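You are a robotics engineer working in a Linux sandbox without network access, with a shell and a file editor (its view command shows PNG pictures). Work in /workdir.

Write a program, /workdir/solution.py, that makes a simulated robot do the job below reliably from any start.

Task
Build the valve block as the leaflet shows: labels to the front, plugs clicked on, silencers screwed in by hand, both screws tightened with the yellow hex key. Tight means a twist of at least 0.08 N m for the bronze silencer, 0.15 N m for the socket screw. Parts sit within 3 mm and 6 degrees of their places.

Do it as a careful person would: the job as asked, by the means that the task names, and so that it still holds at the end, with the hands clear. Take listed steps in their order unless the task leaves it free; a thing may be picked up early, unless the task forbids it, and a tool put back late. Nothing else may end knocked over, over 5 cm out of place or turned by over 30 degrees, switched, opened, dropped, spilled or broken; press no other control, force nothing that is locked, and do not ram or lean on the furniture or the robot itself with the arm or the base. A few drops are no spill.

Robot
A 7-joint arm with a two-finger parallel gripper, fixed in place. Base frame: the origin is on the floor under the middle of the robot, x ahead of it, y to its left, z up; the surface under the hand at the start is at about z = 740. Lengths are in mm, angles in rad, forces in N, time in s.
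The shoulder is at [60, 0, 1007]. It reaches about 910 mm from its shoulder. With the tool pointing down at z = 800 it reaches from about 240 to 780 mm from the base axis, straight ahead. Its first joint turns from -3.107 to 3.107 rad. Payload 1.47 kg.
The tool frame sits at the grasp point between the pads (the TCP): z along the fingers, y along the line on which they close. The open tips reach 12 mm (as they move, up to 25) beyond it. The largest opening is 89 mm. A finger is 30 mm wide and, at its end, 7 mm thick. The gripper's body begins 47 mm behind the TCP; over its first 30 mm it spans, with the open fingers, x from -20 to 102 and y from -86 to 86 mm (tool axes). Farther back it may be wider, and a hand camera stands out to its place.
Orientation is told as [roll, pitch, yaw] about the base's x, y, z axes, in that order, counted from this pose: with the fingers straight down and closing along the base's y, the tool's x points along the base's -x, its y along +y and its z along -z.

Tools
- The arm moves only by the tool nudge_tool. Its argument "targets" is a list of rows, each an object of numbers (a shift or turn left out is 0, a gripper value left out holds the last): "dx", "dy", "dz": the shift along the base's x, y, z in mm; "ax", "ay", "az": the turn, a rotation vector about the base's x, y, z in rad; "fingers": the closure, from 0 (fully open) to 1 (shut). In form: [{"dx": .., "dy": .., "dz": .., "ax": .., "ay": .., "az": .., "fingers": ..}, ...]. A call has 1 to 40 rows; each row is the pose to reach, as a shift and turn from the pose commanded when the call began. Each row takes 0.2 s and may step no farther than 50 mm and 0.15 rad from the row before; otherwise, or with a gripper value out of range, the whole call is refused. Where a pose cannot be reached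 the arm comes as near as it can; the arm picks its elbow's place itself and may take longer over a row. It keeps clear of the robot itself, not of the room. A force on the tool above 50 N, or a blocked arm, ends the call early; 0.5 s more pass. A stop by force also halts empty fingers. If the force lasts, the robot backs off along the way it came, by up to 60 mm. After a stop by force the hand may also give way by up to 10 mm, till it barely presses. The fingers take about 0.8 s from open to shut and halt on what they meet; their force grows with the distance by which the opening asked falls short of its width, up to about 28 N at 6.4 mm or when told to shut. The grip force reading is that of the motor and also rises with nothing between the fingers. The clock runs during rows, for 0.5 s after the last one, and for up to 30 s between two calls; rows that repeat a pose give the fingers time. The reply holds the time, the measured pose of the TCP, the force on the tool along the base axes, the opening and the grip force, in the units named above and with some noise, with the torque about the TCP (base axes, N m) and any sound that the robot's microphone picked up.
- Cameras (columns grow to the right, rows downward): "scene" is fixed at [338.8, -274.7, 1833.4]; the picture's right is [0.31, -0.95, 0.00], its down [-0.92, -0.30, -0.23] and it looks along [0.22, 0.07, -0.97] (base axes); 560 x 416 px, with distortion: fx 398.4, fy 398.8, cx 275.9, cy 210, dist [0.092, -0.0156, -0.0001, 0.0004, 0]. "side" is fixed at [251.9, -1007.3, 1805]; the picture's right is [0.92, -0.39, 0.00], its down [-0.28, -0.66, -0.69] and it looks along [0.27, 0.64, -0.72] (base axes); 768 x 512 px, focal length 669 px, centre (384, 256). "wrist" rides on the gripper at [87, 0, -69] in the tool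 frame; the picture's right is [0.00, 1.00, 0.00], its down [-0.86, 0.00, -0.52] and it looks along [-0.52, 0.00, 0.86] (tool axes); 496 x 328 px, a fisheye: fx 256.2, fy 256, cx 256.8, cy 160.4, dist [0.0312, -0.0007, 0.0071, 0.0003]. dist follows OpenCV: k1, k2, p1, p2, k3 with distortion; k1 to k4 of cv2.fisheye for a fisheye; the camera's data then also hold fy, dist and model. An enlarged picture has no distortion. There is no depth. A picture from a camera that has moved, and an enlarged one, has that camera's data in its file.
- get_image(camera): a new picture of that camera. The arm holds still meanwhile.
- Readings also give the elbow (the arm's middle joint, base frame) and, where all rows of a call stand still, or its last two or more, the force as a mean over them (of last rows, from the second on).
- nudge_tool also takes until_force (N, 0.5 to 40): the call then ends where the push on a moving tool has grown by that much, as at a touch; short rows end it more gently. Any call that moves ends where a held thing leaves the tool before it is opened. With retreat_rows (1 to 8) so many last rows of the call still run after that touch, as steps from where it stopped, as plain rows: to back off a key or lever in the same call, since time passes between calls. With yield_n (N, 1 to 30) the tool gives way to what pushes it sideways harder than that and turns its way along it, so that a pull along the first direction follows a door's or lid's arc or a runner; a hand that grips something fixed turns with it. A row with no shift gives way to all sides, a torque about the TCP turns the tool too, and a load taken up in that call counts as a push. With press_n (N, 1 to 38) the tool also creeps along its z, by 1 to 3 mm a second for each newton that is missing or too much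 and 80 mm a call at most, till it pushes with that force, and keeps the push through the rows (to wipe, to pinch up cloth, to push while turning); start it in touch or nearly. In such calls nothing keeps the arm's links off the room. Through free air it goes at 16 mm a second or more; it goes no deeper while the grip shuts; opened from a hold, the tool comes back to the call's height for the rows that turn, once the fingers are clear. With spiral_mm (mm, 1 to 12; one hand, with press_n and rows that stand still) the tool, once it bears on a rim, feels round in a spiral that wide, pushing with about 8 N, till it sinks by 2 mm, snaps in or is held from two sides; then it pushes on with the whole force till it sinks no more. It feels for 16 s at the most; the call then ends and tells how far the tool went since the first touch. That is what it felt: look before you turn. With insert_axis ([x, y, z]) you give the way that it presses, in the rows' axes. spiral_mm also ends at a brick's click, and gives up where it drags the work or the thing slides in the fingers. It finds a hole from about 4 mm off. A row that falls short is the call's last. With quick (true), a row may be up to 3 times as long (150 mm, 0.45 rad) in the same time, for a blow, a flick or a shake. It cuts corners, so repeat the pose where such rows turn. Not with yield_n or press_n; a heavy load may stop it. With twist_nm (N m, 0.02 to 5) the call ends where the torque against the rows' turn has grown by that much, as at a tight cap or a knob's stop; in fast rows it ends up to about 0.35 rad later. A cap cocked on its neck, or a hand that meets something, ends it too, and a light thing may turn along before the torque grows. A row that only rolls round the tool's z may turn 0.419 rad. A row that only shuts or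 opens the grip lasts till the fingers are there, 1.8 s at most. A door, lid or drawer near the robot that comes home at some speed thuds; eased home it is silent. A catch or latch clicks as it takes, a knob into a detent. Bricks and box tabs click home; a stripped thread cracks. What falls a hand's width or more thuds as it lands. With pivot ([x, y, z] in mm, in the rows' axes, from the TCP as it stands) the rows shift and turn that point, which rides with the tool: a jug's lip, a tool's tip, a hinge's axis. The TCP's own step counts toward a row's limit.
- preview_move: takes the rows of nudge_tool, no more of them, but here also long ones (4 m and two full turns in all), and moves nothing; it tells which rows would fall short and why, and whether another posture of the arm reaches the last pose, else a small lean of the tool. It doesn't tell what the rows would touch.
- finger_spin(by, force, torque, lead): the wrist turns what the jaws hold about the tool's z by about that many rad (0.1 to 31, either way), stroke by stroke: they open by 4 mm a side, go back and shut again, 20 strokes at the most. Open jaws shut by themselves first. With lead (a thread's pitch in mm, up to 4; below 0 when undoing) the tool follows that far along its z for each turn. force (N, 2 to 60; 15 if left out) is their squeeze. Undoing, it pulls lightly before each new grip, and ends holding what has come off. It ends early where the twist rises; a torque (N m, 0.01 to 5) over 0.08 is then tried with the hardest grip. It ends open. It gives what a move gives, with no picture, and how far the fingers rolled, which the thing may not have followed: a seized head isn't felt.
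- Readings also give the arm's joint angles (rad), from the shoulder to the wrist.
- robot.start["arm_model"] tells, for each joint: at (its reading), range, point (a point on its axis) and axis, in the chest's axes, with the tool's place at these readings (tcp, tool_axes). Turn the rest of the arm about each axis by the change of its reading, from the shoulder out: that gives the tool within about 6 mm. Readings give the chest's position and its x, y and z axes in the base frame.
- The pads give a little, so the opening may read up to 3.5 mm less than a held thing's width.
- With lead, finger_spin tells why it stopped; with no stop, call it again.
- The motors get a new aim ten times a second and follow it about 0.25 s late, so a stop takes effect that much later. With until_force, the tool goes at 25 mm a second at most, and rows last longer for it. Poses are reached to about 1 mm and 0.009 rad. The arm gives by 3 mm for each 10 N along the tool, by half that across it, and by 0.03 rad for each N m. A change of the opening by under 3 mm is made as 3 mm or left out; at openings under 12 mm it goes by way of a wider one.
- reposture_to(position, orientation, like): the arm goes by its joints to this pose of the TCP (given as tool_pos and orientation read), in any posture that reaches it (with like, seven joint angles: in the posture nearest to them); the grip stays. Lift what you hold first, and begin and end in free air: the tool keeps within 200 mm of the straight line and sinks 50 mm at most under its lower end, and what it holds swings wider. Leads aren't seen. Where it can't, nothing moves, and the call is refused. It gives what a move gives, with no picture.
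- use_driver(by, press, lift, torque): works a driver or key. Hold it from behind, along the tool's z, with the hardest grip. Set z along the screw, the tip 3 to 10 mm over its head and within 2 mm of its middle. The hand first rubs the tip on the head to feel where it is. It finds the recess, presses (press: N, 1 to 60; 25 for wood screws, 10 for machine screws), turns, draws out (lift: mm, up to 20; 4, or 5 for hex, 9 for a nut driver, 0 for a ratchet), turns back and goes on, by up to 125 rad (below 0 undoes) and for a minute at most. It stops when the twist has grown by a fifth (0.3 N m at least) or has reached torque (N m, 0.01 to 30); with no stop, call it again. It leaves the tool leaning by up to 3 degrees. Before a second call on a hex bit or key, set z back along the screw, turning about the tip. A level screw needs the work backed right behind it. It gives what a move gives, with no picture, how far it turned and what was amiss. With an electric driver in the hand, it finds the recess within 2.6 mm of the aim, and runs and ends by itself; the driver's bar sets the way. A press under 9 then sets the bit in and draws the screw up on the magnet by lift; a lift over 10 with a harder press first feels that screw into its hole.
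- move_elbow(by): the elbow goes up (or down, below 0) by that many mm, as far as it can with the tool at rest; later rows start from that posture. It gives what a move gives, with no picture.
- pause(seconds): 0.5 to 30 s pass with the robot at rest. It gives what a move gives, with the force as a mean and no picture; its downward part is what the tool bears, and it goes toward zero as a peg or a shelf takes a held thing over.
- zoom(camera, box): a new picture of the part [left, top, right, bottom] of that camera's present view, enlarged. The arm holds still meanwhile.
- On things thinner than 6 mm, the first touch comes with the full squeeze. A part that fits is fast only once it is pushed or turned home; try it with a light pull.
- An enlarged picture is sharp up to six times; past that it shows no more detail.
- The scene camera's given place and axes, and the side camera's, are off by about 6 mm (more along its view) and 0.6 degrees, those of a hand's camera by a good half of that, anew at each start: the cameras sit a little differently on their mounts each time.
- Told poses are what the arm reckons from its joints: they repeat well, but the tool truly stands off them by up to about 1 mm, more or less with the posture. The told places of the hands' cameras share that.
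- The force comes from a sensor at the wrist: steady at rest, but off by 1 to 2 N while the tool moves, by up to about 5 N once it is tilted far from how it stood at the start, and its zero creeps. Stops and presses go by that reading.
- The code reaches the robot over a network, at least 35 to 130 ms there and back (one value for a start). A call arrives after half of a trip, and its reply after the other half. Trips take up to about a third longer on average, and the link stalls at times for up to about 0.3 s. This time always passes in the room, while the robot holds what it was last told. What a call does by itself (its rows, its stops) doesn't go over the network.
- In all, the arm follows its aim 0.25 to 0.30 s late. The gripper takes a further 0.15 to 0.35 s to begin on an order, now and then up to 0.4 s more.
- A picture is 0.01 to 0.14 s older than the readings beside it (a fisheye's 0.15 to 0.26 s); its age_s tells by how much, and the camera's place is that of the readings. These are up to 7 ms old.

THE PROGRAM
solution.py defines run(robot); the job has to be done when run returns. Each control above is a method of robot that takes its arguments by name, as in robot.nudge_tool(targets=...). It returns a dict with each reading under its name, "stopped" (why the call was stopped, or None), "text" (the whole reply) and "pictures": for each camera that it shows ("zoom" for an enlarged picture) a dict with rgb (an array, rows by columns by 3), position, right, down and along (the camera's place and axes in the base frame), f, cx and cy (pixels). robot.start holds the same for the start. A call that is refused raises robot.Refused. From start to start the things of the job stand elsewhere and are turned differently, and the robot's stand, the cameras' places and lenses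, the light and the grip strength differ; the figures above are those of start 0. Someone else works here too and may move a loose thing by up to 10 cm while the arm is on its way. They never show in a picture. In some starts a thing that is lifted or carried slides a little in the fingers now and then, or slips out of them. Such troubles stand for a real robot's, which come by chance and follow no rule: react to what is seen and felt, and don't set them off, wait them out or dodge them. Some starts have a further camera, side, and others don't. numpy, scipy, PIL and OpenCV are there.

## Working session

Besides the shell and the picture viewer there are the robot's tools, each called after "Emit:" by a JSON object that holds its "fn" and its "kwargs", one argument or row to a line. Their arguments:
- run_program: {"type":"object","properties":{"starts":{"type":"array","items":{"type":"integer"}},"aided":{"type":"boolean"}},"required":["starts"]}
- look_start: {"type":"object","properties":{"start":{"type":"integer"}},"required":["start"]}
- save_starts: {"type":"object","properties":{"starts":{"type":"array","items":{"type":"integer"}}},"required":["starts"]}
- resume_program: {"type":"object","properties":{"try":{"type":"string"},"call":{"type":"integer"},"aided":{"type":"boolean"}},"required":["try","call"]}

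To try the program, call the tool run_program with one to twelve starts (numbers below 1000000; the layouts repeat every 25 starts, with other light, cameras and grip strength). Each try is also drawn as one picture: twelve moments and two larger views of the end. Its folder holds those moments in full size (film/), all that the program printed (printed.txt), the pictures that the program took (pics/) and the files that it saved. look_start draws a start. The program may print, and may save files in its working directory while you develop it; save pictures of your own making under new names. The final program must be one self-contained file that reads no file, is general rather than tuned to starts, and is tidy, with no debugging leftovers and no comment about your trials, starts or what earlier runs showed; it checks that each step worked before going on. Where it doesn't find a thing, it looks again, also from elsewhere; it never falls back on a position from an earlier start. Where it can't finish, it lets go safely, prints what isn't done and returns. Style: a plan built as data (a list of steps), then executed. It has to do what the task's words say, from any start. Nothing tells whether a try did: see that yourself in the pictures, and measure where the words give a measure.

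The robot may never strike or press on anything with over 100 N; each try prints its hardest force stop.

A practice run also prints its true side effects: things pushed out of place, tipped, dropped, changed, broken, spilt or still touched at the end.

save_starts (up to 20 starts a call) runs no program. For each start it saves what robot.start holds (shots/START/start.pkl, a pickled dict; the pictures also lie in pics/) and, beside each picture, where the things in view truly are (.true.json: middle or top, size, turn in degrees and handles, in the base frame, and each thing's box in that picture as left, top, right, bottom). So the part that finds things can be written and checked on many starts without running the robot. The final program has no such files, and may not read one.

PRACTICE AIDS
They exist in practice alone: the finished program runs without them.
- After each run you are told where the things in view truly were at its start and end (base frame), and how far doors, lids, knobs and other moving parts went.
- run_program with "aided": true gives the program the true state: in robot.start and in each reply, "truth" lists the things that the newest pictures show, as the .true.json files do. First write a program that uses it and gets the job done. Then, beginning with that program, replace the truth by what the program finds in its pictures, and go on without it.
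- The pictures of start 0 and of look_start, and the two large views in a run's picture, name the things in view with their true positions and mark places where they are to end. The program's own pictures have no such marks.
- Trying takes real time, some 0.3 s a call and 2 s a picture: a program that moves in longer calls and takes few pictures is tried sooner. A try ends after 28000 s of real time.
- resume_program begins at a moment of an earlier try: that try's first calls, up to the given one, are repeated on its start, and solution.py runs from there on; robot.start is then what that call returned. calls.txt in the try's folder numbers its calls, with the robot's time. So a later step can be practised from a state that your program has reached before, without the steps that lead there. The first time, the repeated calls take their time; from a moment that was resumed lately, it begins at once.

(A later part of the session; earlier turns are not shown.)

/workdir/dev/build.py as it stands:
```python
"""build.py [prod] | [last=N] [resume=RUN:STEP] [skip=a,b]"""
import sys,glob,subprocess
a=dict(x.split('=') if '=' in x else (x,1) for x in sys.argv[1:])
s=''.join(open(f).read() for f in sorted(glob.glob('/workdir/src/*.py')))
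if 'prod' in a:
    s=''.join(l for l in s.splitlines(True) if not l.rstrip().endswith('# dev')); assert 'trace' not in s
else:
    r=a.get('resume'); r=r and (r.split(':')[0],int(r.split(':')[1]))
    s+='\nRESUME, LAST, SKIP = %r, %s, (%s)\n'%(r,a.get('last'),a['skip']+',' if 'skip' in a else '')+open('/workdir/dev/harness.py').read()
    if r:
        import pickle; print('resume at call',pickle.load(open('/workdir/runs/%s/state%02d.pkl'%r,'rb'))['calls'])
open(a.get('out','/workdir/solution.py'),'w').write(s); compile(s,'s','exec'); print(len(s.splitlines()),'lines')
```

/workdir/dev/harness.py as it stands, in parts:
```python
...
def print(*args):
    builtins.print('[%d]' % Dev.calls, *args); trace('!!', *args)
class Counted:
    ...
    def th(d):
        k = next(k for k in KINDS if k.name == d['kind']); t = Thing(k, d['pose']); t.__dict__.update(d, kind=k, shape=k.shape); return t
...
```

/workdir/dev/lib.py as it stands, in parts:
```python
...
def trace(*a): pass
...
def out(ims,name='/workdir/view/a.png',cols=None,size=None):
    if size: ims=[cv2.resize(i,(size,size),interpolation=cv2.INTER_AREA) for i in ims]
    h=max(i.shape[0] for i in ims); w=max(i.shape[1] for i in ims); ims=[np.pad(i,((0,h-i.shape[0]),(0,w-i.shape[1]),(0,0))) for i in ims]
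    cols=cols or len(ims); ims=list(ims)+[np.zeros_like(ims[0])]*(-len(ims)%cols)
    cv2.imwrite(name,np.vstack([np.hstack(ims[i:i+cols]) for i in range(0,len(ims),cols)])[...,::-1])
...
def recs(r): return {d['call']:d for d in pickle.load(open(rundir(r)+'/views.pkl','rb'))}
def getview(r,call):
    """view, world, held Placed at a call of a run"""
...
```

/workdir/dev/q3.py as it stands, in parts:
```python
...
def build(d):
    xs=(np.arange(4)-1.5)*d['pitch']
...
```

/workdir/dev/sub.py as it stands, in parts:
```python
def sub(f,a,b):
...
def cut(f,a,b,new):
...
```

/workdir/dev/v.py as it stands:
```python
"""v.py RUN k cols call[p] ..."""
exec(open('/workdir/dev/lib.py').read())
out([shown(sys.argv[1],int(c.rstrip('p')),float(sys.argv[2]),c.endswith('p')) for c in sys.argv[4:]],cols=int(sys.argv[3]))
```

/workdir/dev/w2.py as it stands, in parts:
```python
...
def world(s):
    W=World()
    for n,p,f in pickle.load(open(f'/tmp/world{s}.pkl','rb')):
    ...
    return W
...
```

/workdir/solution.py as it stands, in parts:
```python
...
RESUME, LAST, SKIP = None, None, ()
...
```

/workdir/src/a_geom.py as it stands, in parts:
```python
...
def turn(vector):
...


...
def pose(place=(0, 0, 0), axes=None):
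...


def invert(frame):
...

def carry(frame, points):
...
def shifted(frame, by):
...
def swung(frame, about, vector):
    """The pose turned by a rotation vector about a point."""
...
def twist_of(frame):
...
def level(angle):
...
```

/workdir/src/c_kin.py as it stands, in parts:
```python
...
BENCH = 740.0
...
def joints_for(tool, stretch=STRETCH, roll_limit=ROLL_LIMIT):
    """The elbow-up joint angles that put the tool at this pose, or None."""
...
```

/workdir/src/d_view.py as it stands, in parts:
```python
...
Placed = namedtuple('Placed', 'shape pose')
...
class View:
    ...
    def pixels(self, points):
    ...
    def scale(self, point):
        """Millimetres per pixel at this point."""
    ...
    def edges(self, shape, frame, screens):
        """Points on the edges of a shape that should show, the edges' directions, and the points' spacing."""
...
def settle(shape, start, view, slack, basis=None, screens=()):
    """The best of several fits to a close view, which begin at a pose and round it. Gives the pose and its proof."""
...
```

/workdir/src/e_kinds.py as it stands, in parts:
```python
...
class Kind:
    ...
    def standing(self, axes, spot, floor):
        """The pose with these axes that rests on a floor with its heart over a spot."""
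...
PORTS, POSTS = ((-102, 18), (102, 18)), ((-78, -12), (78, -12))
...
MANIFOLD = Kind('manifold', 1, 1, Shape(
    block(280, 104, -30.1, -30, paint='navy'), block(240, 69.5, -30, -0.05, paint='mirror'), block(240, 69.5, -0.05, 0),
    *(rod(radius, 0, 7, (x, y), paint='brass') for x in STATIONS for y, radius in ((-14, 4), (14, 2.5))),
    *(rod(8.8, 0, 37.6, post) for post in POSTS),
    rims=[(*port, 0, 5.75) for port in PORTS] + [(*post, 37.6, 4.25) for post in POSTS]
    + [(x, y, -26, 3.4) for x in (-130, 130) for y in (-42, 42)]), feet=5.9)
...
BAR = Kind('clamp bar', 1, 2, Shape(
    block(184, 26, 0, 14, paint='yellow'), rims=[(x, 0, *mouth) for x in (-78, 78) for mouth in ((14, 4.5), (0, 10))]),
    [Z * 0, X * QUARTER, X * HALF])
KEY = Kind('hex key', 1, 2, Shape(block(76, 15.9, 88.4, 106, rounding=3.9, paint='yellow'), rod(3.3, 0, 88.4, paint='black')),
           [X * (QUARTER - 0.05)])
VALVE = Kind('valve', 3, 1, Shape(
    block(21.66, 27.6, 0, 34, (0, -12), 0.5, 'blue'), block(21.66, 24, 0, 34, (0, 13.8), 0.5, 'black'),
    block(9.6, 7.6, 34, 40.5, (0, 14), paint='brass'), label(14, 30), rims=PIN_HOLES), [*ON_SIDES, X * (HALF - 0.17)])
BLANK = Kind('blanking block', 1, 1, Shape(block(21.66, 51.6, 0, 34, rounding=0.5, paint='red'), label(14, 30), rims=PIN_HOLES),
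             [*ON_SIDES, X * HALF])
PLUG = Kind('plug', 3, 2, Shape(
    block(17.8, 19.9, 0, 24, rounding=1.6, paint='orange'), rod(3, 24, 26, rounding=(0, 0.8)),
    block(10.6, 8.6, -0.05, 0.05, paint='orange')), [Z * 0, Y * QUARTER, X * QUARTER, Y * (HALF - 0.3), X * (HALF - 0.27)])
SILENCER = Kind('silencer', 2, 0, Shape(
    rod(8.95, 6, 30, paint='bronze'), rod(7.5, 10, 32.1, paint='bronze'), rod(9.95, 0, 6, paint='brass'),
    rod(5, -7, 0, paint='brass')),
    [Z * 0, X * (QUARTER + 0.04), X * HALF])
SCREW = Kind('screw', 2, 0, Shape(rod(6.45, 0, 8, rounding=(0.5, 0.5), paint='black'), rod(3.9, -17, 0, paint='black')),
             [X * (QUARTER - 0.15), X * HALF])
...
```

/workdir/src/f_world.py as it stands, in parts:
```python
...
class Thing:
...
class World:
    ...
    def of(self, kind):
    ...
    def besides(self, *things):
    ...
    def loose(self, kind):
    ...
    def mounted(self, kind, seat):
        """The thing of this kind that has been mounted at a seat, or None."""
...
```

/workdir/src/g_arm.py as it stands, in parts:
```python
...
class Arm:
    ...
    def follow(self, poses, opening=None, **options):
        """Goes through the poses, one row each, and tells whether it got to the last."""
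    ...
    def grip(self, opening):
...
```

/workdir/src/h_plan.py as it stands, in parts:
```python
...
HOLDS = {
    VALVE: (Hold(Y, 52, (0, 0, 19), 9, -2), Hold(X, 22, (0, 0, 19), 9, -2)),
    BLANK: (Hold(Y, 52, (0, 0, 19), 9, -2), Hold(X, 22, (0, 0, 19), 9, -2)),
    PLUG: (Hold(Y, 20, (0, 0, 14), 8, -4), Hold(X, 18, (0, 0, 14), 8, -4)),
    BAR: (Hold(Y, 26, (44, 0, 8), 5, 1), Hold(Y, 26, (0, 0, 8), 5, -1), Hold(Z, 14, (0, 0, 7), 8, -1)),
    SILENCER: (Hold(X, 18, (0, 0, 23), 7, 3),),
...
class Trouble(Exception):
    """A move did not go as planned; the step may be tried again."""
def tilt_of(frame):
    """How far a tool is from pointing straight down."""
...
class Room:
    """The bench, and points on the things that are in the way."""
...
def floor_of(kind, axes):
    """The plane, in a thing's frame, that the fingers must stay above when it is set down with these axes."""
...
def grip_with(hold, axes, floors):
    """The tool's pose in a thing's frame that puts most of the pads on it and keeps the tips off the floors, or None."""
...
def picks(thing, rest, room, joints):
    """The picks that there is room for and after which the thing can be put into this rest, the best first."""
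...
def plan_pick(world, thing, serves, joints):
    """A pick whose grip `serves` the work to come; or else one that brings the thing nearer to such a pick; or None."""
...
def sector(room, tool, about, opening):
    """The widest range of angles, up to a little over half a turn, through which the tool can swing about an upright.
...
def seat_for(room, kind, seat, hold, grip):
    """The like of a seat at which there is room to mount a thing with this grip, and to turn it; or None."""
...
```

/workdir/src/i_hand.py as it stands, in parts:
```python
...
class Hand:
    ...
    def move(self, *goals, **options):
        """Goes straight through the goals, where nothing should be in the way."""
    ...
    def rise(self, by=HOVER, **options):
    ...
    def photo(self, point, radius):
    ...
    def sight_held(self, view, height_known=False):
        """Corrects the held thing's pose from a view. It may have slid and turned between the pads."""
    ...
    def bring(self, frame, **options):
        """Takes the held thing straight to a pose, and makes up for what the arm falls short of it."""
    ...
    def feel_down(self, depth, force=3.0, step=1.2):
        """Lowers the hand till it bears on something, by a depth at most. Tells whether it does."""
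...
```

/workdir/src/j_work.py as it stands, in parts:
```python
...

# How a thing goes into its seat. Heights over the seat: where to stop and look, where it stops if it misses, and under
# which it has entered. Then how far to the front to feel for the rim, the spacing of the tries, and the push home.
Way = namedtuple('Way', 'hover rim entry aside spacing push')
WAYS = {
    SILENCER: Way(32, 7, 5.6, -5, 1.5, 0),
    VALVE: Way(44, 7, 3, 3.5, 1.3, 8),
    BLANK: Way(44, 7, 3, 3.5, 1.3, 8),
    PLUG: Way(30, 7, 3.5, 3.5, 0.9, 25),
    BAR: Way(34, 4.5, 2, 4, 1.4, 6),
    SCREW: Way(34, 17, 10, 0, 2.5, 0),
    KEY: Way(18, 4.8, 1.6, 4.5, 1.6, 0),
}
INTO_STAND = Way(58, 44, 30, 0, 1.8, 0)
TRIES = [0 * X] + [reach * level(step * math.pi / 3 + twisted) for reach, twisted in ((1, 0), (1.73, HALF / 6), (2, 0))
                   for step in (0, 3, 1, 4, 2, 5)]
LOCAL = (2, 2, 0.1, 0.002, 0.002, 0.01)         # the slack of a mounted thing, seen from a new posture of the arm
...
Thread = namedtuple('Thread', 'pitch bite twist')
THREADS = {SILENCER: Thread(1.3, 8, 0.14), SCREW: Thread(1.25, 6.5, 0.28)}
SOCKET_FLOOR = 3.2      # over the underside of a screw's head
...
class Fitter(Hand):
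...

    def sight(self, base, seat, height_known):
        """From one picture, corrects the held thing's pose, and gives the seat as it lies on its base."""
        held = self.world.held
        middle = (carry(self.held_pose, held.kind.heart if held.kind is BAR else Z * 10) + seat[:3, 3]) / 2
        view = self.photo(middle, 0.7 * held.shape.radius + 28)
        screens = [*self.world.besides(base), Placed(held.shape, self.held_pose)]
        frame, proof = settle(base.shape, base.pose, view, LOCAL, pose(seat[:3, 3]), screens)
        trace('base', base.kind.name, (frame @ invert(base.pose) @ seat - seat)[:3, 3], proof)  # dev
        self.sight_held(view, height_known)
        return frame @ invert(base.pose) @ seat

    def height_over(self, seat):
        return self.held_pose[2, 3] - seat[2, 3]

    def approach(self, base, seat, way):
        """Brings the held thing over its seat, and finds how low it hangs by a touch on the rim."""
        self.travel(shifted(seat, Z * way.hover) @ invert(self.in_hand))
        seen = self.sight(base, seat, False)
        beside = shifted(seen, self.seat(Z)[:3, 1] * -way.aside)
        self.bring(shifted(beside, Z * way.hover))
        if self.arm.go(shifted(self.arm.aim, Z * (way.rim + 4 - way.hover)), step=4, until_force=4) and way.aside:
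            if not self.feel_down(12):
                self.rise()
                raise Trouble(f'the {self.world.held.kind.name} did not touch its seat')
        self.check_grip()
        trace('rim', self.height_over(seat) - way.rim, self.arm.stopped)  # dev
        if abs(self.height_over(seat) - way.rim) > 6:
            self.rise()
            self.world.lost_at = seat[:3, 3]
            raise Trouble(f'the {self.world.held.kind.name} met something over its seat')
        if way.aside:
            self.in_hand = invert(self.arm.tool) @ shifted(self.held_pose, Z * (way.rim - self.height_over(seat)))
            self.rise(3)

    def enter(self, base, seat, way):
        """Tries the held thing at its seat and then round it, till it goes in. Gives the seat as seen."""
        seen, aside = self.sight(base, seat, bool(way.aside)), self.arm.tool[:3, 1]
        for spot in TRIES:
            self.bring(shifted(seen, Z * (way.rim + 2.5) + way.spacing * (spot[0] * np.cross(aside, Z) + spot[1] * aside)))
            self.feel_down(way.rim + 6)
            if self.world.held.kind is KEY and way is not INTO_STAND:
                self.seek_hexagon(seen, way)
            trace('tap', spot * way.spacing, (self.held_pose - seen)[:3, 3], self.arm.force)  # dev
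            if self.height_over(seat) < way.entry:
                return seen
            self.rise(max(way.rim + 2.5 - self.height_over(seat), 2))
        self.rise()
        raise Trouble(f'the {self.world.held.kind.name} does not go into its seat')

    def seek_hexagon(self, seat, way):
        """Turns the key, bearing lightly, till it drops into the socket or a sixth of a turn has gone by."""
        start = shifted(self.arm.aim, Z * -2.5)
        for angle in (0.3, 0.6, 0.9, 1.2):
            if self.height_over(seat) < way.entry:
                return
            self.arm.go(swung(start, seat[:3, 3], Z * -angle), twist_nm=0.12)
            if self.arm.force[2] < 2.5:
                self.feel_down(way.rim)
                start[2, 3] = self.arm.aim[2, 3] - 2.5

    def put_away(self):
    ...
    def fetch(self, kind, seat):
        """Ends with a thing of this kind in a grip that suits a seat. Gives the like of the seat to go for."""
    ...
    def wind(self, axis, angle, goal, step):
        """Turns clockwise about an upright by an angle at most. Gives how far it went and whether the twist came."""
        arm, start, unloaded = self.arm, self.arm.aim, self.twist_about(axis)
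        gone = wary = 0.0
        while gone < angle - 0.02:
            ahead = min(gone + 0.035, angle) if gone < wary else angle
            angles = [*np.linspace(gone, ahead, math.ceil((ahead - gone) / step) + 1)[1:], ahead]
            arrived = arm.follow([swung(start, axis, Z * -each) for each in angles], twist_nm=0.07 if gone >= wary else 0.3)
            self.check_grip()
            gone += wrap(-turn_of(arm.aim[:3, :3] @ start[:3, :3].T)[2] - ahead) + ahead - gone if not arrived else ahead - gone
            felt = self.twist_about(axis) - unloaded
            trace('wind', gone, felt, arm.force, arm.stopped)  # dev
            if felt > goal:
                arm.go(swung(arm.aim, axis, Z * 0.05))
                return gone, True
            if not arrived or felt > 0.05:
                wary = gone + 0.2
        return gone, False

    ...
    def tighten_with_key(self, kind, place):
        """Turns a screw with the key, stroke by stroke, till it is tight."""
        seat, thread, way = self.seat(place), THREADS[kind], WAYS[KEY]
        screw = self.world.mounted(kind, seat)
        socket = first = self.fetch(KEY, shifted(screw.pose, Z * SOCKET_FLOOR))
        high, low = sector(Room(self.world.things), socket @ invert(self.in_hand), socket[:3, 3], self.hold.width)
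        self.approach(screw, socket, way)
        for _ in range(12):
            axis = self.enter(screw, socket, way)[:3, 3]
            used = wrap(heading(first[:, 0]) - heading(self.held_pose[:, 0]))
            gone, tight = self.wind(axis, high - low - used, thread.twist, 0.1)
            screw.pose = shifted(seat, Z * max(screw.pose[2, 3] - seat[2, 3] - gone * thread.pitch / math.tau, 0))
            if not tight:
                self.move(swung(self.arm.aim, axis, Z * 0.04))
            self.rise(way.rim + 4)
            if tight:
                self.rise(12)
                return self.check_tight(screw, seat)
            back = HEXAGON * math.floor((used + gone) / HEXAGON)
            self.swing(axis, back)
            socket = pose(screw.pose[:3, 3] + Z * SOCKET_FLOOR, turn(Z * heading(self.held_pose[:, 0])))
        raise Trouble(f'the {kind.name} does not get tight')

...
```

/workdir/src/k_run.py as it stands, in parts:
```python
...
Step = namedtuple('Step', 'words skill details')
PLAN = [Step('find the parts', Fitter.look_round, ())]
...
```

```bash
cd /workdir && grep -v "calib \| wind " runs/022_start9/log.txt | cut -c1-190 | sed -n '/step 3/,$p' | head -24; python3 dev/v.py 022_start9 1 3 41 52 57 
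```

```text
 107  219.2 ==== step 3 start the right silencer in its port cpu 60
 111  254.5 examined silencer <[ 460.2 -292.1  749.9] yaw 1.84 zz -0.04> P(a670 s1.00 p0.89 e0.86 m238) [(181, 42), (183, 42)]
 111  254.5 !! start the right silencer in its port: no sure way to pick the silencer was found
 113  285.5 examined silencer <[ 460.4 -291.9  749.9] yaw 1.84 zz -0.04> P(a670 s1.00 p0.89 e0.87 m241) [(372, 42), (372, 42)]
 113  285.5 !! start the right silencer in its port: no sure way to pick the silencer was found
 115  316.5 examined silencer <[ 460.3 -291.9  749.9] yaw 1.84 zz -0.04> P(a670 s1.00 p0.89 e0.86 m239) [(540, 42), (554, 42)]
 115  316.5 !! start the right silencer in its port: no sure way to pick the silencer was found
 117  347.6 examined silencer <[ 460.4 -291.8  749.9] yaw 1.84 zz -0.04> P(a670 s1.00 p0.89 e0.84 m229) [(719, 42), (725, 42)]
 117  347.6 !! start the right silencer in its port: no sure way to pick the silencer was found
 119  378.6 examined silencer <[ 460.3 -291.9  749.9] yaw 1.84 zz -0.04> P(a670 s1.00 p0.89 e0.85 m233) [(701, 42), (729, 42)]
 119  378.6 !! start the right silencer in its port: no sure way to pick the silencer was found
 121  409.7 examined silencer <[ 460.3 -291.9  749.9] yaw 1.84 zz -0.04> P(a670 s1.00 p0.89 e0.86 m236) [(711, 42), (716, 42)]
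 121  409.7 !! start the right silencer in its port: no sure way to pick the silencer was found
 123  440.7 examined silencer <[ 460.3 -291.9  749.9] yaw 1.84 zz -0.04> P(a670 s1.00 p0.89 e0.87 m242) [(704, 42), (734, 42)]
 123  440.7 !! start the right silencer in its port: no sure way to pick the silencer was found
 125  471.7 examined silencer <[ 460.4 -291.9  749.9] yaw 1.84 zz -0.04> P(a670 s1.00 p0.89 e0.86 m236) [(706, 42), (707, 42)]
 125  471.7 !! start the right silencer in its port: no sure way to pick the silencer was found
 127  504.1 !! Not done from step 3 start the right silencer in its port
```

View /workdir/view/a.png

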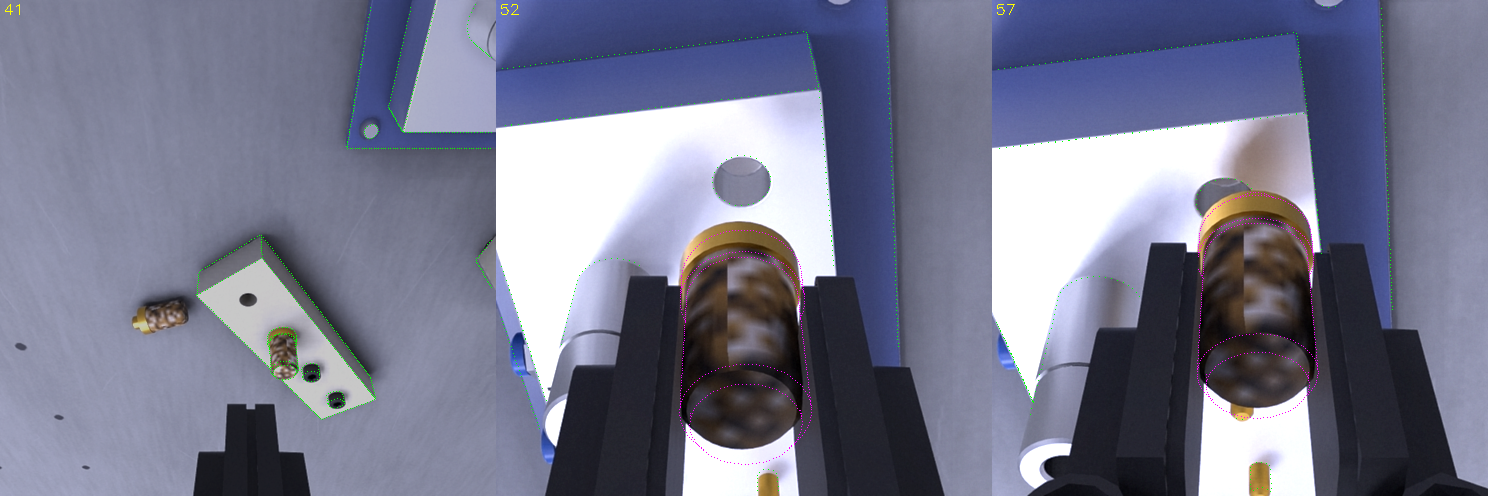

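```bash
cd /workdir && cat dev/sub.py dev/w2.py && cat > dev/p1.py <<'E'
exec(open('/workdir/dev/lib.py').read())
def server(W,kind,place):
    seat=W.of(MANIFOLD)[0].pose@pose(place); room=Room([t for t in W.things if t.fixed or t.kind is not kind])
    return lambda hold,grip: seat_for(room,kind,seat,hold,grip) is not None
for run,call,kind,place in [('022_start9',113,SILENCER,(102,18,0)),('022_start6',339,PLUG,(16,14,34)),('022_start6',353,PLUG,(16,14,34)),('022_start6',367,PLUG,(16,14,34)),('022_start6',381,PLUG,(16,14,34))]:
    v,W,h=getview(run,call); th=W.loose(kind)[0]; J=joints_for(v.tool,700,4); room=Room(W.besides(th))
    print(run,call,th.pose[:3,3].round(1),'z axis',th.pose[:3,2].round(2))
    for rest in kind.rests:
        print('  rest',rest[2].round(2),'picks',len(list(picks(th,rest,room,J))))
    t=time.time(); p=plan_pick(W,th,server(W,kind,place),J); print('  plan',p and (p.hold.width,p.grip[:3,3].round(1),round(tilt_of(p.pose@p.grip),2),p.goal is not None and (p.goal[:3,3].round(1),p.goal[:3,2].round(2))),round(time.time()-t,1))
E
python3 dev/p1.py
```

```text
def sub(f,a,b):
    s=open('/workdir/src/'+f).read(); assert s.count(a)==1,(s.count(a),a); open('/workdir/src/'+f,'w').write(s.replace(a,b))
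def cut(f,a,b,new):
    s=open('/workdir/src/'+f).read(); i=s.index(a); j=s.index(b,i) if b else len(s); open('/workdir/src/'+f,'w').write(s[:i]+new+s[j:])
exec(open('/workdir/dev/lib.py').read())
K={k.name:k for k in KINDS}
def world(s):
    W=World()
    for n,p,f in pickle.load(open(f'/tmp/world{s}.pkl','rb')):
        t=Thing(K[n],p); t.fixed=f; W.things.append(t)
    return W
if __name__=='__main__':
  for s in map(int,sys.argv[1:]):
    W=world(s); M=W.of(MANIFOLD)[0].pose; q=joints_for(lookout(600,10,QUARTER)); line=[]
    for st in PLAN:
        if st.skill is Fitter.mount: kind,place=st.details[:2]
        elif st.skill is Fitter.tighten_with_key: kind,place=KEY,np.array(st.details[1])+Z*4.7
        else: continue
        seat=M@pose(place); t0=time.time()
        suited=lambda h,g: seat_for(Room([t for t in W.things if t.fixed or t.kind is not kind]),kind,seat,h,g)
        serves=lambda h,g: suited(h,g) is not None
        plans=[(t,plan_pick(W,t,serves,q)) for t in W.loose(kind)]
        t,p=min(plans,key=lambda pl:(pl[1] is None,bool(pl[1]) and pl[1].goal is not None))
        d='NONE(%s zz%.1f)'%(t.middle.round(),t.pose[2,2]) if p is None else 'w%d t%.2f%s'%(p.hold.width,tilt_of(p.pose@p.grip),'' if p.goal is None else ' R')
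        if p and p.goal is None:
            a=shifted(p.pose@p.grip,Z*55); b=shifted(suited(p.hold,p.grip),Z*WAYS[kind].hover)@p.grip
            if joints_for(b) is None: d+=' UNREACH'
            else:
                r=route(Room(W.besides(t)),a,b,joints_for(a),p.hold.width,[Placed(kind.shape,invert(p.grip))])
                d+=' NOROUTE' if r is None else ' +%d'%(r[0][2,3]-a[2,3])
        line.append('%s:%s %.0fs'%(kind.name[:3],d,time.time()-t0))
        if kind is not KEY: t.pose=seat; t.fixed=True
    print(s,' | '.join(line))
022_start9 113 [ 460.2 -292.1  749.9] z axis [ 0.96  0.27 -0.04]
  rest [0. 0. 1.] picks 40
  rest [ 0.    1.   -0.04] picks 43
  rest [ 0.  0. -1.] picks 18
  plan None 34.8
022_start6 339 [508.9  88.2 748.9] z axis [-0.32  0.95  0.  ]
  rest [0. 0. 1.] picks 138
  rest [-1.  0.  0.] picks 124
  rest [0. 1. 0.] picks 0
  rest [-0.3   0.   -0.96] picks 108
  rest [ 0.    0.27 -0.96] picks 0
  plan (20, array([-18.1,   0. ,  14. ]), 0.0, (array([504.6, 131.1, 748.9]), array([-0.38, -0.92,  0.  ]))) 1.2
022_start6 353 [505.6 131.2 748.9] z axis [-0.37 -0.93  0.  ]
  rest [0. 0. 1.] picks 138
  rest [-1.  0.  0.] picks 131
  rest [0. 1. 0.] picks 0
  rest [-0.3   0.   -0.96] picks 116
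  rest [ 0.    0.27 -0.96] picks 0
  plan (20, array([-18.1,   0. ,  14. ]), 0.0, (array([488.9, 124.6, 748.9]), array([ 0.92, -0.38,  0.  ]))) 1.1
022_start6 367 [487.9 125.2 749. ] z axis [ 0.92 -0.39 -0.  ]
  rest [0. 0. 1.] picks 136
  rest [-1.  0.  0.] picks 99
  rest [0. 1. 0.] picks 0
  rest [-0.3   0.   -0.96] picks 66
  rest [ 0.    0.27 -0.96] picks 0
  plan (20, array([-18.1,   0. ,  14. ]), 0.0, (array([488. , 120. , 748.9]), array([1., 0., 0.]))) 0.8
022_start6 381 [486.9 120.3 748.9] z axis [ 1.    0.01 -0.  ]
  rest [0. 0. 1.] picks 54
  rest [-1.  0.  0.] picks 33
  rest [0. 1. 0.] picks 0
  rest [-0.3   0.   -0.96] picks 24
  rest [ 0.    0.27 -0.96] picks 0
  plan (20, array([22.2,  0. , 29.5]), 0.61, (array([500., 120., 740.]), array([0., 0., 1.]))) 0.3
```

```bash
cd /workdir && cat > dev/p2.py <<'E'
exec(open('/workdir/dev/lib.py').read())
v,W,h=getview('022_start9',113); kind=SILENCER; th=W.loose(kind)[0]; J=joints_for(v.tool,700,4); room=Room(W.besides(th))
seat=W.of(MANIFOLD)[0].pose@pose((102,18,0)); sroom=Room([t for t in W.things if t.fixed or t.kind is not kind])
for h in range(0,360,45):
    g=kind.standing(turn(Z*np.radians(h))@kind.rests[1],np.array([500.,-130,740]),BENCH)
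    ps=list(picks(Thing(kind,g),np.eye(3),room,J)); best=sorted(ps,key=lambda p:tilt_of(p.grip))[:1]
    for p in best:
        t=time.time(); s=sector(sroom,seat@p.grip,seat[:3,3],26)
        print(h,len(ps),'pick tilt %.2f'%tilt_of(p.pose@p.grip),'grip tilt %.2f'%tilt_of(p.grip),p.grip[:3,3].round(1),'camera up' if p.grip[2,0]>0 else 'camera low',np.round(s,2),round(time.time()-t,2))
hold=HOLDS[kind][0]
for tilt in np.arange(-1.0,1.01,0.2):
    axes=turn(X*tilt)@np.c_[np.cross(X,-Z),X,-Z]; g=grip_with(hold,axes,[floor_of(kind,np.eye(3))])
    print(round(tilt,1),'camera up' if g[2,0]>0 else 'camera low',[np.round(sector(sroom,s@g,s[:3,3],26),2) for s in (seat,W.of(MANIFOLD)[0].pose@pose((-102,18,0)))])
E
python3 dev/p2.py
```

```text
0 44 pick tilt 1.00 grip tilt 0.61 [ 0.  20.4 31.2] camera low [-1.7  -2.36] 0.15
45 48 pick tilt 1.00 grip tilt 0.61 [ 0.  20.4 31.2] camera low [-1.7  -2.36] 0.15
90 5 pick tilt 0.04 grip tilt 1.57 [  0.  -18.7  23. ] camera up [0. 0.] 0.08
135 37 pick tilt 0.91 grip tilt 0.70 [ 0.  20.6 32. ] camera low [-1.7  -2.36] 0.14
180 54 pick tilt 1.17 grip tilt 0.44 [ 0.  18.5 34.2] camera low [-1.7  -2.36] 0.17
225 12 pick tilt 0.13 grip tilt 1.48 [  0.  -19.9  24.7] camera up [0. 0.] 0.09
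270 12 pick tilt 0.13 grip tilt 1.48 [  0.  -19.9  24.7] camera up [0. 0.] 0.09
315 54 pick tilt 1.17 grip tilt 0.44 [ 0.  18.5 34.2] camera low [-1.7  -2.36] 0.17
-1.0 camera low [array([0., 0.]), array([0., 0.])]
-0.8 camera low [array([-1.7 , -2.36]), array([2.36, 1.57])]
-0.6 camera low [array([-1.7 , -2.36]), array([2.36, 1.05])]
-0.4 camera low [array([2.49, 1.96]), array([ 1.7 , -0.39])]
-0.2 camera low [array([2.62, 1.83]), array([ 1.57, -0.26])]
-0.0 camera low [array([ 0.13, -1.44]), array([ 1.44, -0.13])]
0.2 camera up [array([ 0.  , -1.31]), array([1.31, 0.  ])]
0.4 camera up [array([2.49, 1.44]), array([-1.44, -2.62])]
0.6 camera up [array([1.44, 0.79]), array([-0.79, -2.09])]
0.8 camera up [array([1.44, 0.79]), array([-0.79, -1.83])]
1.0 camera up [array([1.44, 0.79]), array([-0.79, -1.7 ])]
```

```bash
cd /workdir
python3 - <<'E'
exec(open('/workdir/dev/sub.py').read())
s=open('dev/build.py').read()
s=s.replace("    if r:\n","    if 'exp' in a: s+=open(a['exp']).read()\n    if r:\n"); open('dev/build.py','w').write(s)

cut('j_work.py',"# How a thing goes into its seat.","LOCAL = ",'''# How a thing goes into its seat. Heights over the seat: where to stop and look, where it stops if it misses, and under
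# which it has entered. Then how far to the front to feel for the rim, from how far off it enters, and the push home.
Way = namedtuple('Way', 'hover rim entry aside catch push')
WAYS = {
    SILENCER: Way(32, 7, 5.6, -5, 1.0, 0),
    VALVE: Way(44, 8, 4, 3.5, 0.9, 8),
    BLANK: Way(44, 8, 4, 3.5, 0.9, 8),
    PLUG: Way(30, 7.1, 3.5, 3.5, 0.6, 25),
    BAR: Way(34, 4.7, 2.4, 4, 1.0, 6),
    SCREW: Way(34, 17, 10, 0, 1.8, 0),
    KEY: Way(18, 4.8, 1.6, 4.5, 1.1, 0),
}
INTO_STAND = Way(58, 44, 30, 0, 1.3, 0)
SPOTS = np.array([(x, y, 0) for x, y in itertools.product(np.linspace(-4.2, 4.2, 29), repeat=2)])      # round a seat
''')
cut('j_work.py',"    def sight(self, base","    def height_over",'''    def sight(self, base, seat, way, height_known):
        """From one picture, corrects the held thing's pose, and gives the seat as it lies on its base."""
        held = self.world.held
        if way is WAYS[KEY]:        # its black tip shows only against the bar
            inward = (self.seat((0, POSTS[0][1], 0)) - seat)[:3, 3]
            self.move(shifted(self.arm.aim, ((seat - self.held_pose)[:3, 3] + 0.22 * inward) * (1, 1, 0)))
        middle = (carry(self.held_pose, held.kind.heart if held.kind is BAR else Z * 10) + carry(seat, Z * way.rim)) / 2
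        view = self.photo(middle, 0.7 * held.shape.radius + 28)
        screens = [*self.world.besides(base), Placed(held.shape, self.held_pose)]
        frame, proof = settle(base.shape, base.pose, view, LOCAL, pose(seat[:3, 3]), screens)
        trace('base', base.kind.name, (frame @ invert(base.pose) @ seat - seat)[:3, 3], proof)  # dev
        self.sight_held(view, height_known)
        return frame @ invert(base.pose) @ seat

''')
sub('j_work.py',"seen = self.sight(base, seat, False)","seen = self.sight(base, seat, way, False)")
cut('j_work.py',"    def enter(self","    def seek_hexagon",'''    def enter(self, base, seat, way):
        """Tries the held thing at its seat, each time where the misses so far leave the best odds, till it goes in.

        Gives the seat as seen.
        """
        def caught(offsets):
            return np.exp(-np.square(np.square(offsets).sum(-1) / way.catch ** 2))

        odds = (1 + np.square(SPOTS).sum(1) / 0.8 ** 2) ** -2
        for _ in range(16):
            seen = self.sight(base, seat, way, bool(way.aside))
            spot = SPOTS[np.argmax(caught(SPOTS[:, None] - SPOTS) @ odds)]
            self.bring(shifted(seen, Z * (way.rim + 2.5) + spot))
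            trace('over', spot, (self.held_pose - seen)[:3, 3])  # dev
            self.feel_down(way.rim + 6)
            odds *= 1 - 0.85 * caught(SPOTS - (self.held_pose - seen)[:3, 3] * (1, 1, 0))
            trace('tap', spot, (self.held_pose - seen)[:3, 3], self.arm.force)  # dev
            if way is WAYS[KEY]:
                self.seek_hexagon(seen, way)
            if self.height_over(seat) < way.entry:
                return seen
            self.rise(max(way.rim + 2.5 - self.height_over(seat), 2))
        self.rise()
        raise Trouble(f'the {self.world.held.kind.name} does not go into its seat')

''')
sub('j_work.py',"self.approach(screw, socket, way)","self.approach(manifold, socket, way)")
sub('j_work.py',"axis = self.enter(screw, socket, way)[:3, 3]","axis = self.enter(manifold, socket, way)[:3, 3]")
sub('j_work.py',"        screw = self.world.mounted(kind, seat)\n","        screw, (manifold,) = self.world.mounted(kind, seat), self.world.of(MANIFOLD)\n")
sub('j_work.py',"gone + 0.035","gone + 0.08")
sub('j_work.py',"SCREW: Thread(1.25, 6.5, 0.28)","SCREW: Thread(1.25, 6.5, 0.26)")
E
cat > dev/x1.py <<'E'

import random
def seek(self, seat, way, style):
    arm=self.arm; axis=seat[:3,3]
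    over,radius=style
    start = shifted(arm.aim, Z * -over)
    for first, last in ((0,-0.37),(-0.37,-0.74),(-0.74,-1.11),(-1.11,-0.55),(-0.55,0)):
        if self.height_over(seat) < way.entry: return first
        shares=np.linspace(0,1,9 if radius else 5)[1:]
        rows=[shifted(swung(start, axis, Z*(first+(last-first)*s)), radius*level(s*math.tau)) for s in shares]
        arm.follow(rows+[swung(start,axis,Z*last)], twist_nm=0.15)
        trace('   seek',last,(self.held_pose-seat)[:3,3],arm.force,arm.stopped)
        if arm.force[2] < 2.0:
            self.feel_down(way.rim); start[2,3]=arm.aim[2,3]-over
    return last if self.height_over(seat) < way.entry else None
def experiment(self):
    seat=self.seat((*POSTS[0],48)); way=WAYS[KEY]; screw=self.world.mounted(SCREW,seat); (manifold,)=self.world.of(MANIFOLD)
    socket = self.fetch(KEY, shifted(screw.pose, Z * SOCKET_FLOOR))
    self.approach(manifold, socket, way); rnd=random.Random(1)
    for off in (0,0.8,1.5):
      for k in range(3):
        for style in ((2.5,0),(3,1.0),(4.5,0),(4.5,1.2)):
            s=swung(socket,socket[:3,3],Z*-rnd.uniform(0,1.05)); spot=off*level(rnd.uniform(0,7))
            self.bring(shifted(s,Z*9))
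            seen=self.sight(manifold,s,way,True)
            self.bring(shifted(seen, Z * (way.rim + 2.5) + spot)); a=(self.held_pose - seen)[:3, 3]
            self.feel_down(way.rim+6); b=(self.held_pose - seen)[:3, 3]
            r=seek(self,seen,way,style)
            trace('TRIAL',off,style,spot[:2],'over',a,'tap',b,'->',r,(self.held_pose - seen)[:3, 3])
            self.rise(max(way.rim + 4 - self.height_over(socket), 2))
PLAN[20]=Step('experiment',experiment,()); LAST=21
E
python3 dev/build.py resume=022_start2:20 exp=dev/x1.py
```

```text
resume at call 539
1865 lines
```

Emit:
{"fn": "resume_program", "kwargs": {
  "try": "022_start2",
  "call": 539
}}

```text
start 2: the program ran to its end; ended at 1640 s after 416 calls; force stops 0; side effects: vb key is still touched; picture: runs/023_start2/film.png
truly, at the start (base frame, mm): air valve middle [683.0, 392.0, 760.0], turned -85.0 degrees; air valve middle [688.0, 276.0, 760.0], turned -123.0 degrees; air valve middle [739.0, 182.0, 760.0], turned -49.0 degrees; blanking block middle [566.0, 467.0, 757.0], turned 120.0 degrees; clamp bar middle [415.0, -136.0, 747.0], turned 30.0 degrees; indicator plug middle [525.0, 206.0, 749.0], turned 28.0 degrees; indicator plug middle [666.0, 221.0, 753.0], turned -99.0 degrees; indicator plug middle [501.0, 127.0, 753.0], turned -98.0 degrees; bronze silencer middle [578.0, -191.0, 778.0], turned -77.0 degrees; socket screw middle [597.0, -273.0, 761.0], turned -77.0 degrees; bronze silencer middle [588.0, -232.0, 778.0], turned -77.0 degrees; socket screw middle [606.0, -314.0, 761.0], turned -77.0 degrees
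truly, at the end (base frame, mm): air valve middle [640.0, 4.0, 796.0], turned -91.0 degrees; air valve middle [640.0, 37.0, 796.0], turned -90.0 degrees; air valve middle [640.0, 68.0, 796.0], turned -90.0 degrees; blanking block middle [640.0, -27.0, 793.0], turned -90.0 degrees; clamp bar middle [628.0, 20.0, 817.0], turned 90.0 degrees; indicator plug middle [654.0, 4.0, 823.0], turned 89.0 degrees; indicator plug middle [654.0, 37.0, 823.0], turned -90.0 degrees; indicator plug middle [654.0, 68.0, 823.0], turned -90.0 degrees; bronze silencer middle [658.0, 122.0, 789.0], turned -93.0 degrees; socket screw middle [628.0, 98.0, 820.0], turned -150.0 degrees; bronze silencer middle [658.0, -82.0, 789.0], turned 0.0 degrees; socket screw middle [628.0, -58.0, 821.0], turned 47.0 degrees; t-handle hex key middle [629.0, 99.0, 892.0], turned -1.0 degrees; leaflet middle [898.0, -67.0, 873.0], turned -86.0 degrees; key holder middle [696.0, -216.0, 766.0], turned -111.0 degrees; parts holder middle [592.0, -253.0, 753.0], turned -77.0 degrees
[955] done
```

```bash
cd /workdir; grep "TRIAL" runs/023_start2/log.txt | cut -c13-170; grep " held " runs/023_start2/log.txt | cut -c13-75 | head -14
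```

```text
TRIAL 0 (2.5, 0) [ 0. -0.] over [-0.65  0.65  7.2 ] tap [-0.15  0.65  4.7 ] -> None [0.23 0.66 4.5 ]
TRIAL 0 (3, 1.0) [-0.  0.] over [-0.44 -0.29  7.29] tap [-0.14 -0.49  3.69] -> -0.370 [-0.01  0.46 -0.4 ]
TRIAL 0 (4.5, 0) [-0. -0.] over [-0.06  0.26  7.09] tap [ 0.44 -0.75  3.59] -> None [0.35 1.07 3.29]
TRIAL 0 (4.5, 1.2) [ 0. -0.] over [0.8  0.02 6.68] tap [ 0.59 -0.04  4.28] -> None [1.02 0.16 4.19]
TRIAL 0 (2.5, 0) [0. 0.] over [ 0.07 -0.25  7.3 ] tap [ 0.25 -0.54 -0.3 ] -> 0 [ 0.25 -0.54 -0.3 ]
TRIAL 0 (3, 1.0) [-0.  0.] over [ 0.22 -0.12  7.62] tap [ 0.59 -0.03  4.42] -> None [ 1.02 -0.8   4.52]
TRIAL 0 (4.5, 0) [0. 0.] over [-0.59 -0.21  7.51] tap [-0.39 -0.51  3.41] -> -1.110 [-0.32  0.43 -0.69]
TRIAL 0 (4.5, 1.2) [ 0. -0.] over [0.06 0.3  7.93] tap [0.16 0.4  4.33] -> None [1.07 0.9  3.93]
TRIAL 0 (2.5, 0) [0. 0.] over [-0.05  0.34  6.95] tap [0.55 0.34 4.05] -> -0.740 [-0.12 -0.28  0.35]
TRIAL 0 (3, 1.0) [0. 0.] over [0.3  0.18 7.68] tap [-0.77 -0.97 -0.82] -> 0 [-0.77 -0.97 -0.82]
TRIAL 0 (4.5, 0) [-0. -0.] over [0.04 0.46 7.09] tap [ 0.64 -0.63  2.99] -> -0.550 [ 0.33  0.18 -1.31]
TRIAL 0 (4.5, 1.2) [-0.  0.] over [0.16 0.59 7.41] tap [0.36 0.49 3.71] -> None [1.81 0.02 3.71]
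TRIAL 0.800 (2.5, 0) [-0.79  0.15] over [0.07 0.61 7.22] tap [-0.33  0.41  3.62] -> None [0.44 0.48 3.72]
TRIAL 0.800 (3, 1.0) [0.02 0.8 ] over [-1.03  1.3   7.35] tap [-0.23  1.    3.45] -> None [0.93 0.83 3.75]
TRIAL 0.800 (4.5, 0) [-0.76 -0.26] over [-0.6   0.38  7.34] tap [-0.29  0.29  3.44] -> None [0.49 0.49 3.54]
TRIAL 0.800 (4.5, 1.2) [-0.04  0.8 ] over [-0.4   0.86  7.47] tap [-0.1   0.96  3.57] -> None [2.21 0.97 3.37]
TRIAL 0.800 (2.5, 0) [-0.8  -0.06] over [-0.52  0.18  7.27] tap [-0.72  0.38  3.67] -> None [-0.28  0.83  3.48]
TRIAL 0.800 (3, 1.0) [0.79 0.12] over [0.51 0.41 6.89] tap [0.91 0.61 3.59] -> None [ 0.47 -0.83  2.09]
TRIAL 0.800 (4.5, 0) [-0.58 -0.55] over [-0.44 -1.22  7.12] tap [-0.91 -1.11  2.32] -> -0.550 [ 0.12  0.57 -1.67]
TRIAL 0.800 (4.5, 1.2) [0.21 0.77] over [0.47 0.64 7.62] tap [0.67 0.34 3.02] -> None [2.15 0.2  2.92]
TRIAL 0.800 (2.5, 0) [ 0.77 -0.21] over [0.82 0.72 6.86] tap [1.32 0.62 3.16] -> None [ 1.93 -0.22  2.87]
TRIAL 0.800 (3, 1.0) [-0.55  0.58] over [-1.07  1.26  6.58] tap [-0.57  0.96  2.98] -> None [0.83 0.94 3.18]
TRIAL 0.800 (4.5, 0) [ 0.21 -0.77] over [ 0.05 -0.36  7.19] tap [-0.47 -0.71  2.09] -> -0.370 [-0.8  -0.16 -2.01]
TRIAL 0.800 (4.5, 1.2) [-0.79  0.15] over [-1.11  0.09  7.83] tap [-0.72 -1.09  0.72] -> 0 [-0.72 -1.09  0.72]
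TRIAL 1.500 (2.5, 0) [-0.03 -1.5 ] over [-0.26 -1.93  8.36] tap [ 0.14 -1.83  2.96] -> -0.740 [-1.43  0.01  1.57]
TRIAL 1.500 (3, 1.0) [-0.85 -1.24] over [-0.35 -0.73  7.16] tap [ 0.15 -1.09 -2.04] -> 0 [ 0.15 -1.09 -2.04]
TRIAL 1.500 (4.5, 0) [ 1.4  -0.53] over [ 1.75 -0.81  6.89] tap [ 2.05 -0.71  2.89] -> None [2.7  0.57 3.1 ]
TRIAL 1.500 (4.5, 1.2) [-0.83 -1.25] over [-1.39 -1.69  7.07] tap [-0.26 -1.09  1.67] -> -0.370 [-0.43 -1.01  1.57]
TRIAL 1.500 (2.5, 0) [-0.19  1.49] over [-0.38  0.64  7.11] tap [-0.28  1.63  3.01] -> None [-0.19  1.92  2.81]
TRIAL 1.500 (3, 1.0) [-1.46  0.36] over [-1.    0.48  7.02] tap [-1.    0.38  2.62] -> -0.550 [0.56 0.84 1.32]
TRIAL 1.500 (4.5, 0) [-1.15 -0.97] over [-1.03 -1.02  7.52] tap [-0.83 -1.02  2.32] -> -0.370 [ 0.11 -1.07  1.22]
TRIAL 1.500 (4.5, 1.2) [ 0.01 -1.5 ] over [-0.39 -1.07  7.12] tap [-0.54 -0.82  1.32] -> 0 [-0.54 -0.82  1.32]
TRIAL 1.500 (2.5, 0) [-1.5  0.1] over [-1.31  0.34  7.34] tap [-1.21  0.05  2.34] -> None [-1.23  0.61  2.14]
TRIAL 1.500 (3, 1.0) [ 1.01 -1.11] over [ 0.69 -0.95  6.85] tap [ 0.58 -0.75  1.15] -> 0 [ 0.58 -0.75  1.15]
TRIAL 1.500 (4.5, 0) [-1.39  0.57] over [-0.38  0.02  7.36] tap [ 0.02 -0.94 -2.43] -> 0 [ 0.02 -0.94 -2.43]
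TRIAL 1.500 (4.5, 1.2) [1.47 0.31] over [1.63 0.4  7.17] tap [ 0.42 -0.3   1.37] -> 0 [ 0.42 -0.3   1.37]
held 0 [ 1.17  0.45 -0.06][-0.001 -0.006 -0.005] P(a1233 s0.37 
held 0 [ 0.29 -0.01  0.01][ 0.001 -0.001 -0.001] P(a1516 s0.46 
held 0 [-0.01  0.11  0.  ][-0.001  0.001 -0.002] P(a1230 s0.37 
held 0 [ 1.04 -0.11  0.01][ 0.001 -0.011  0.001] P(a1333 s0.40 
held 0 [ 1.72 -0.07  0.01][-0.    -0.017  0.   ] P(a1715 s0.52 
held 0 [ 0.34 -0.09  0.  ][ 0.001 -0.005 -0.   ] P(a1706 s0.52 
held 0 [ 0.11 -0.01  0.01][ 0.001 -0.001  0.004] P(a1706 s0.52 
held 0 [0.08 0.07 0.01][-0.001 -0.001  0.   ] P(a1705 s0.51 p0.
held 0 [1.38 0.   0.02][-0.002 -0.014 -0.001] P(a1681 s0.51 p0.
held 0 [ 0.1  -0.14  0.01][ 0.001 -0.002 -0.001] P(a1677 s0.51 
held 0 [0.83 0.01 0.02][-0.001 -0.008 -0.   ] P(a1664 s0.50 p0.
held 0 [-0.04  0.05  0.02][-0.003  0.    -0.003] P(a1665 s0.50 
held 0 [ 1.14 -0.17  0.02][-0.002 -0.011 -0.001] P(a1646 s0.50 
held 0 [ 0.13 -0.1   0.02][-0.    -0.003 -0.002] P(a1641 s0.49 
```

```bash
cd /workdir && cat > dev/k1.py <<'E'
exec(open('/workdir/dev/lib.py').read())
r=sys.argv[1]; R=recs(r); calls=[c for c in sorted(R) if R[c]['held']]; ims=[]
for c in [calls[int(i)] for i in sys.argv[2:]]:
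    v,W,h=getview(r,c); across=v.tool[:3,1]; basis=pose(h.pose[:3,3],np.c_[np.cross(across,Z),across,Z])
    f,p=settle(KEY.shape,h.pose,v,(2,.5,.1,.004,.02,.004),basis,W.things); u=v.pixels(f[:3,3]).round().astype(int); k=5; n=40
    im=cv2.resize(np.clip(v.rgb*1.6,0,255).astype(np.uint8)[u[1]-n:u[1]+n,u[0]-n:u[0]+n],None,fx=k,fy=k,interpolation=cv2.INTER_CUBIC)
    for q in v.pixels(v.edges(KEY.shape,f,())[0]): cv2.circle(im,tuple(int(x) for x in np.round((q-u+n+.5)*k-.5)),1,(255,0,255),-1)
    print(c,v.scale(f[:3,3]).round(2),'tool x',v.tool[:3,0].round(2),'in hand',twist_of(invert(v.tool)@f)[:3].round(1),(invert(v.tool)@f)[:3,2].round(3)); ims.append(im)
out(ims,cols=3)
E
python3 dev/k1.py 023_start2 1 2 3 6 12 30
```

```text
561 0.33 tool x [-0.37  0.93  0.  ] in hand [ -0.7   0.4 105.4] [ 0.005  0.002 -1.   ]
574 0.33 tool x [0.28 0.96 0.01] in hand [ -0.7   0.6 105.4] [ 0.004 -0.001 -1.   ]
583 0.33 tool x [-0.    1.    0.01] in hand [ -1.8   0.4 105.4] [ 0.015  0.001 -1.   ]
615 0.33 tool x [0.34 0.94 0.03] in hand [ -3.9   0.3 105.3] [ 0.037  0.002 -0.999]
681 0.33 tool x [0.44 0.89 0.06] in hand [ -7.4   0.1 105.1] [ 0.072  0.004 -0.997]
893 0.33 tool x [0.32 0.94 0.11] in hand [-11.2  -0.1 104.4] [ 0.109  0.006 -0.994]
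```

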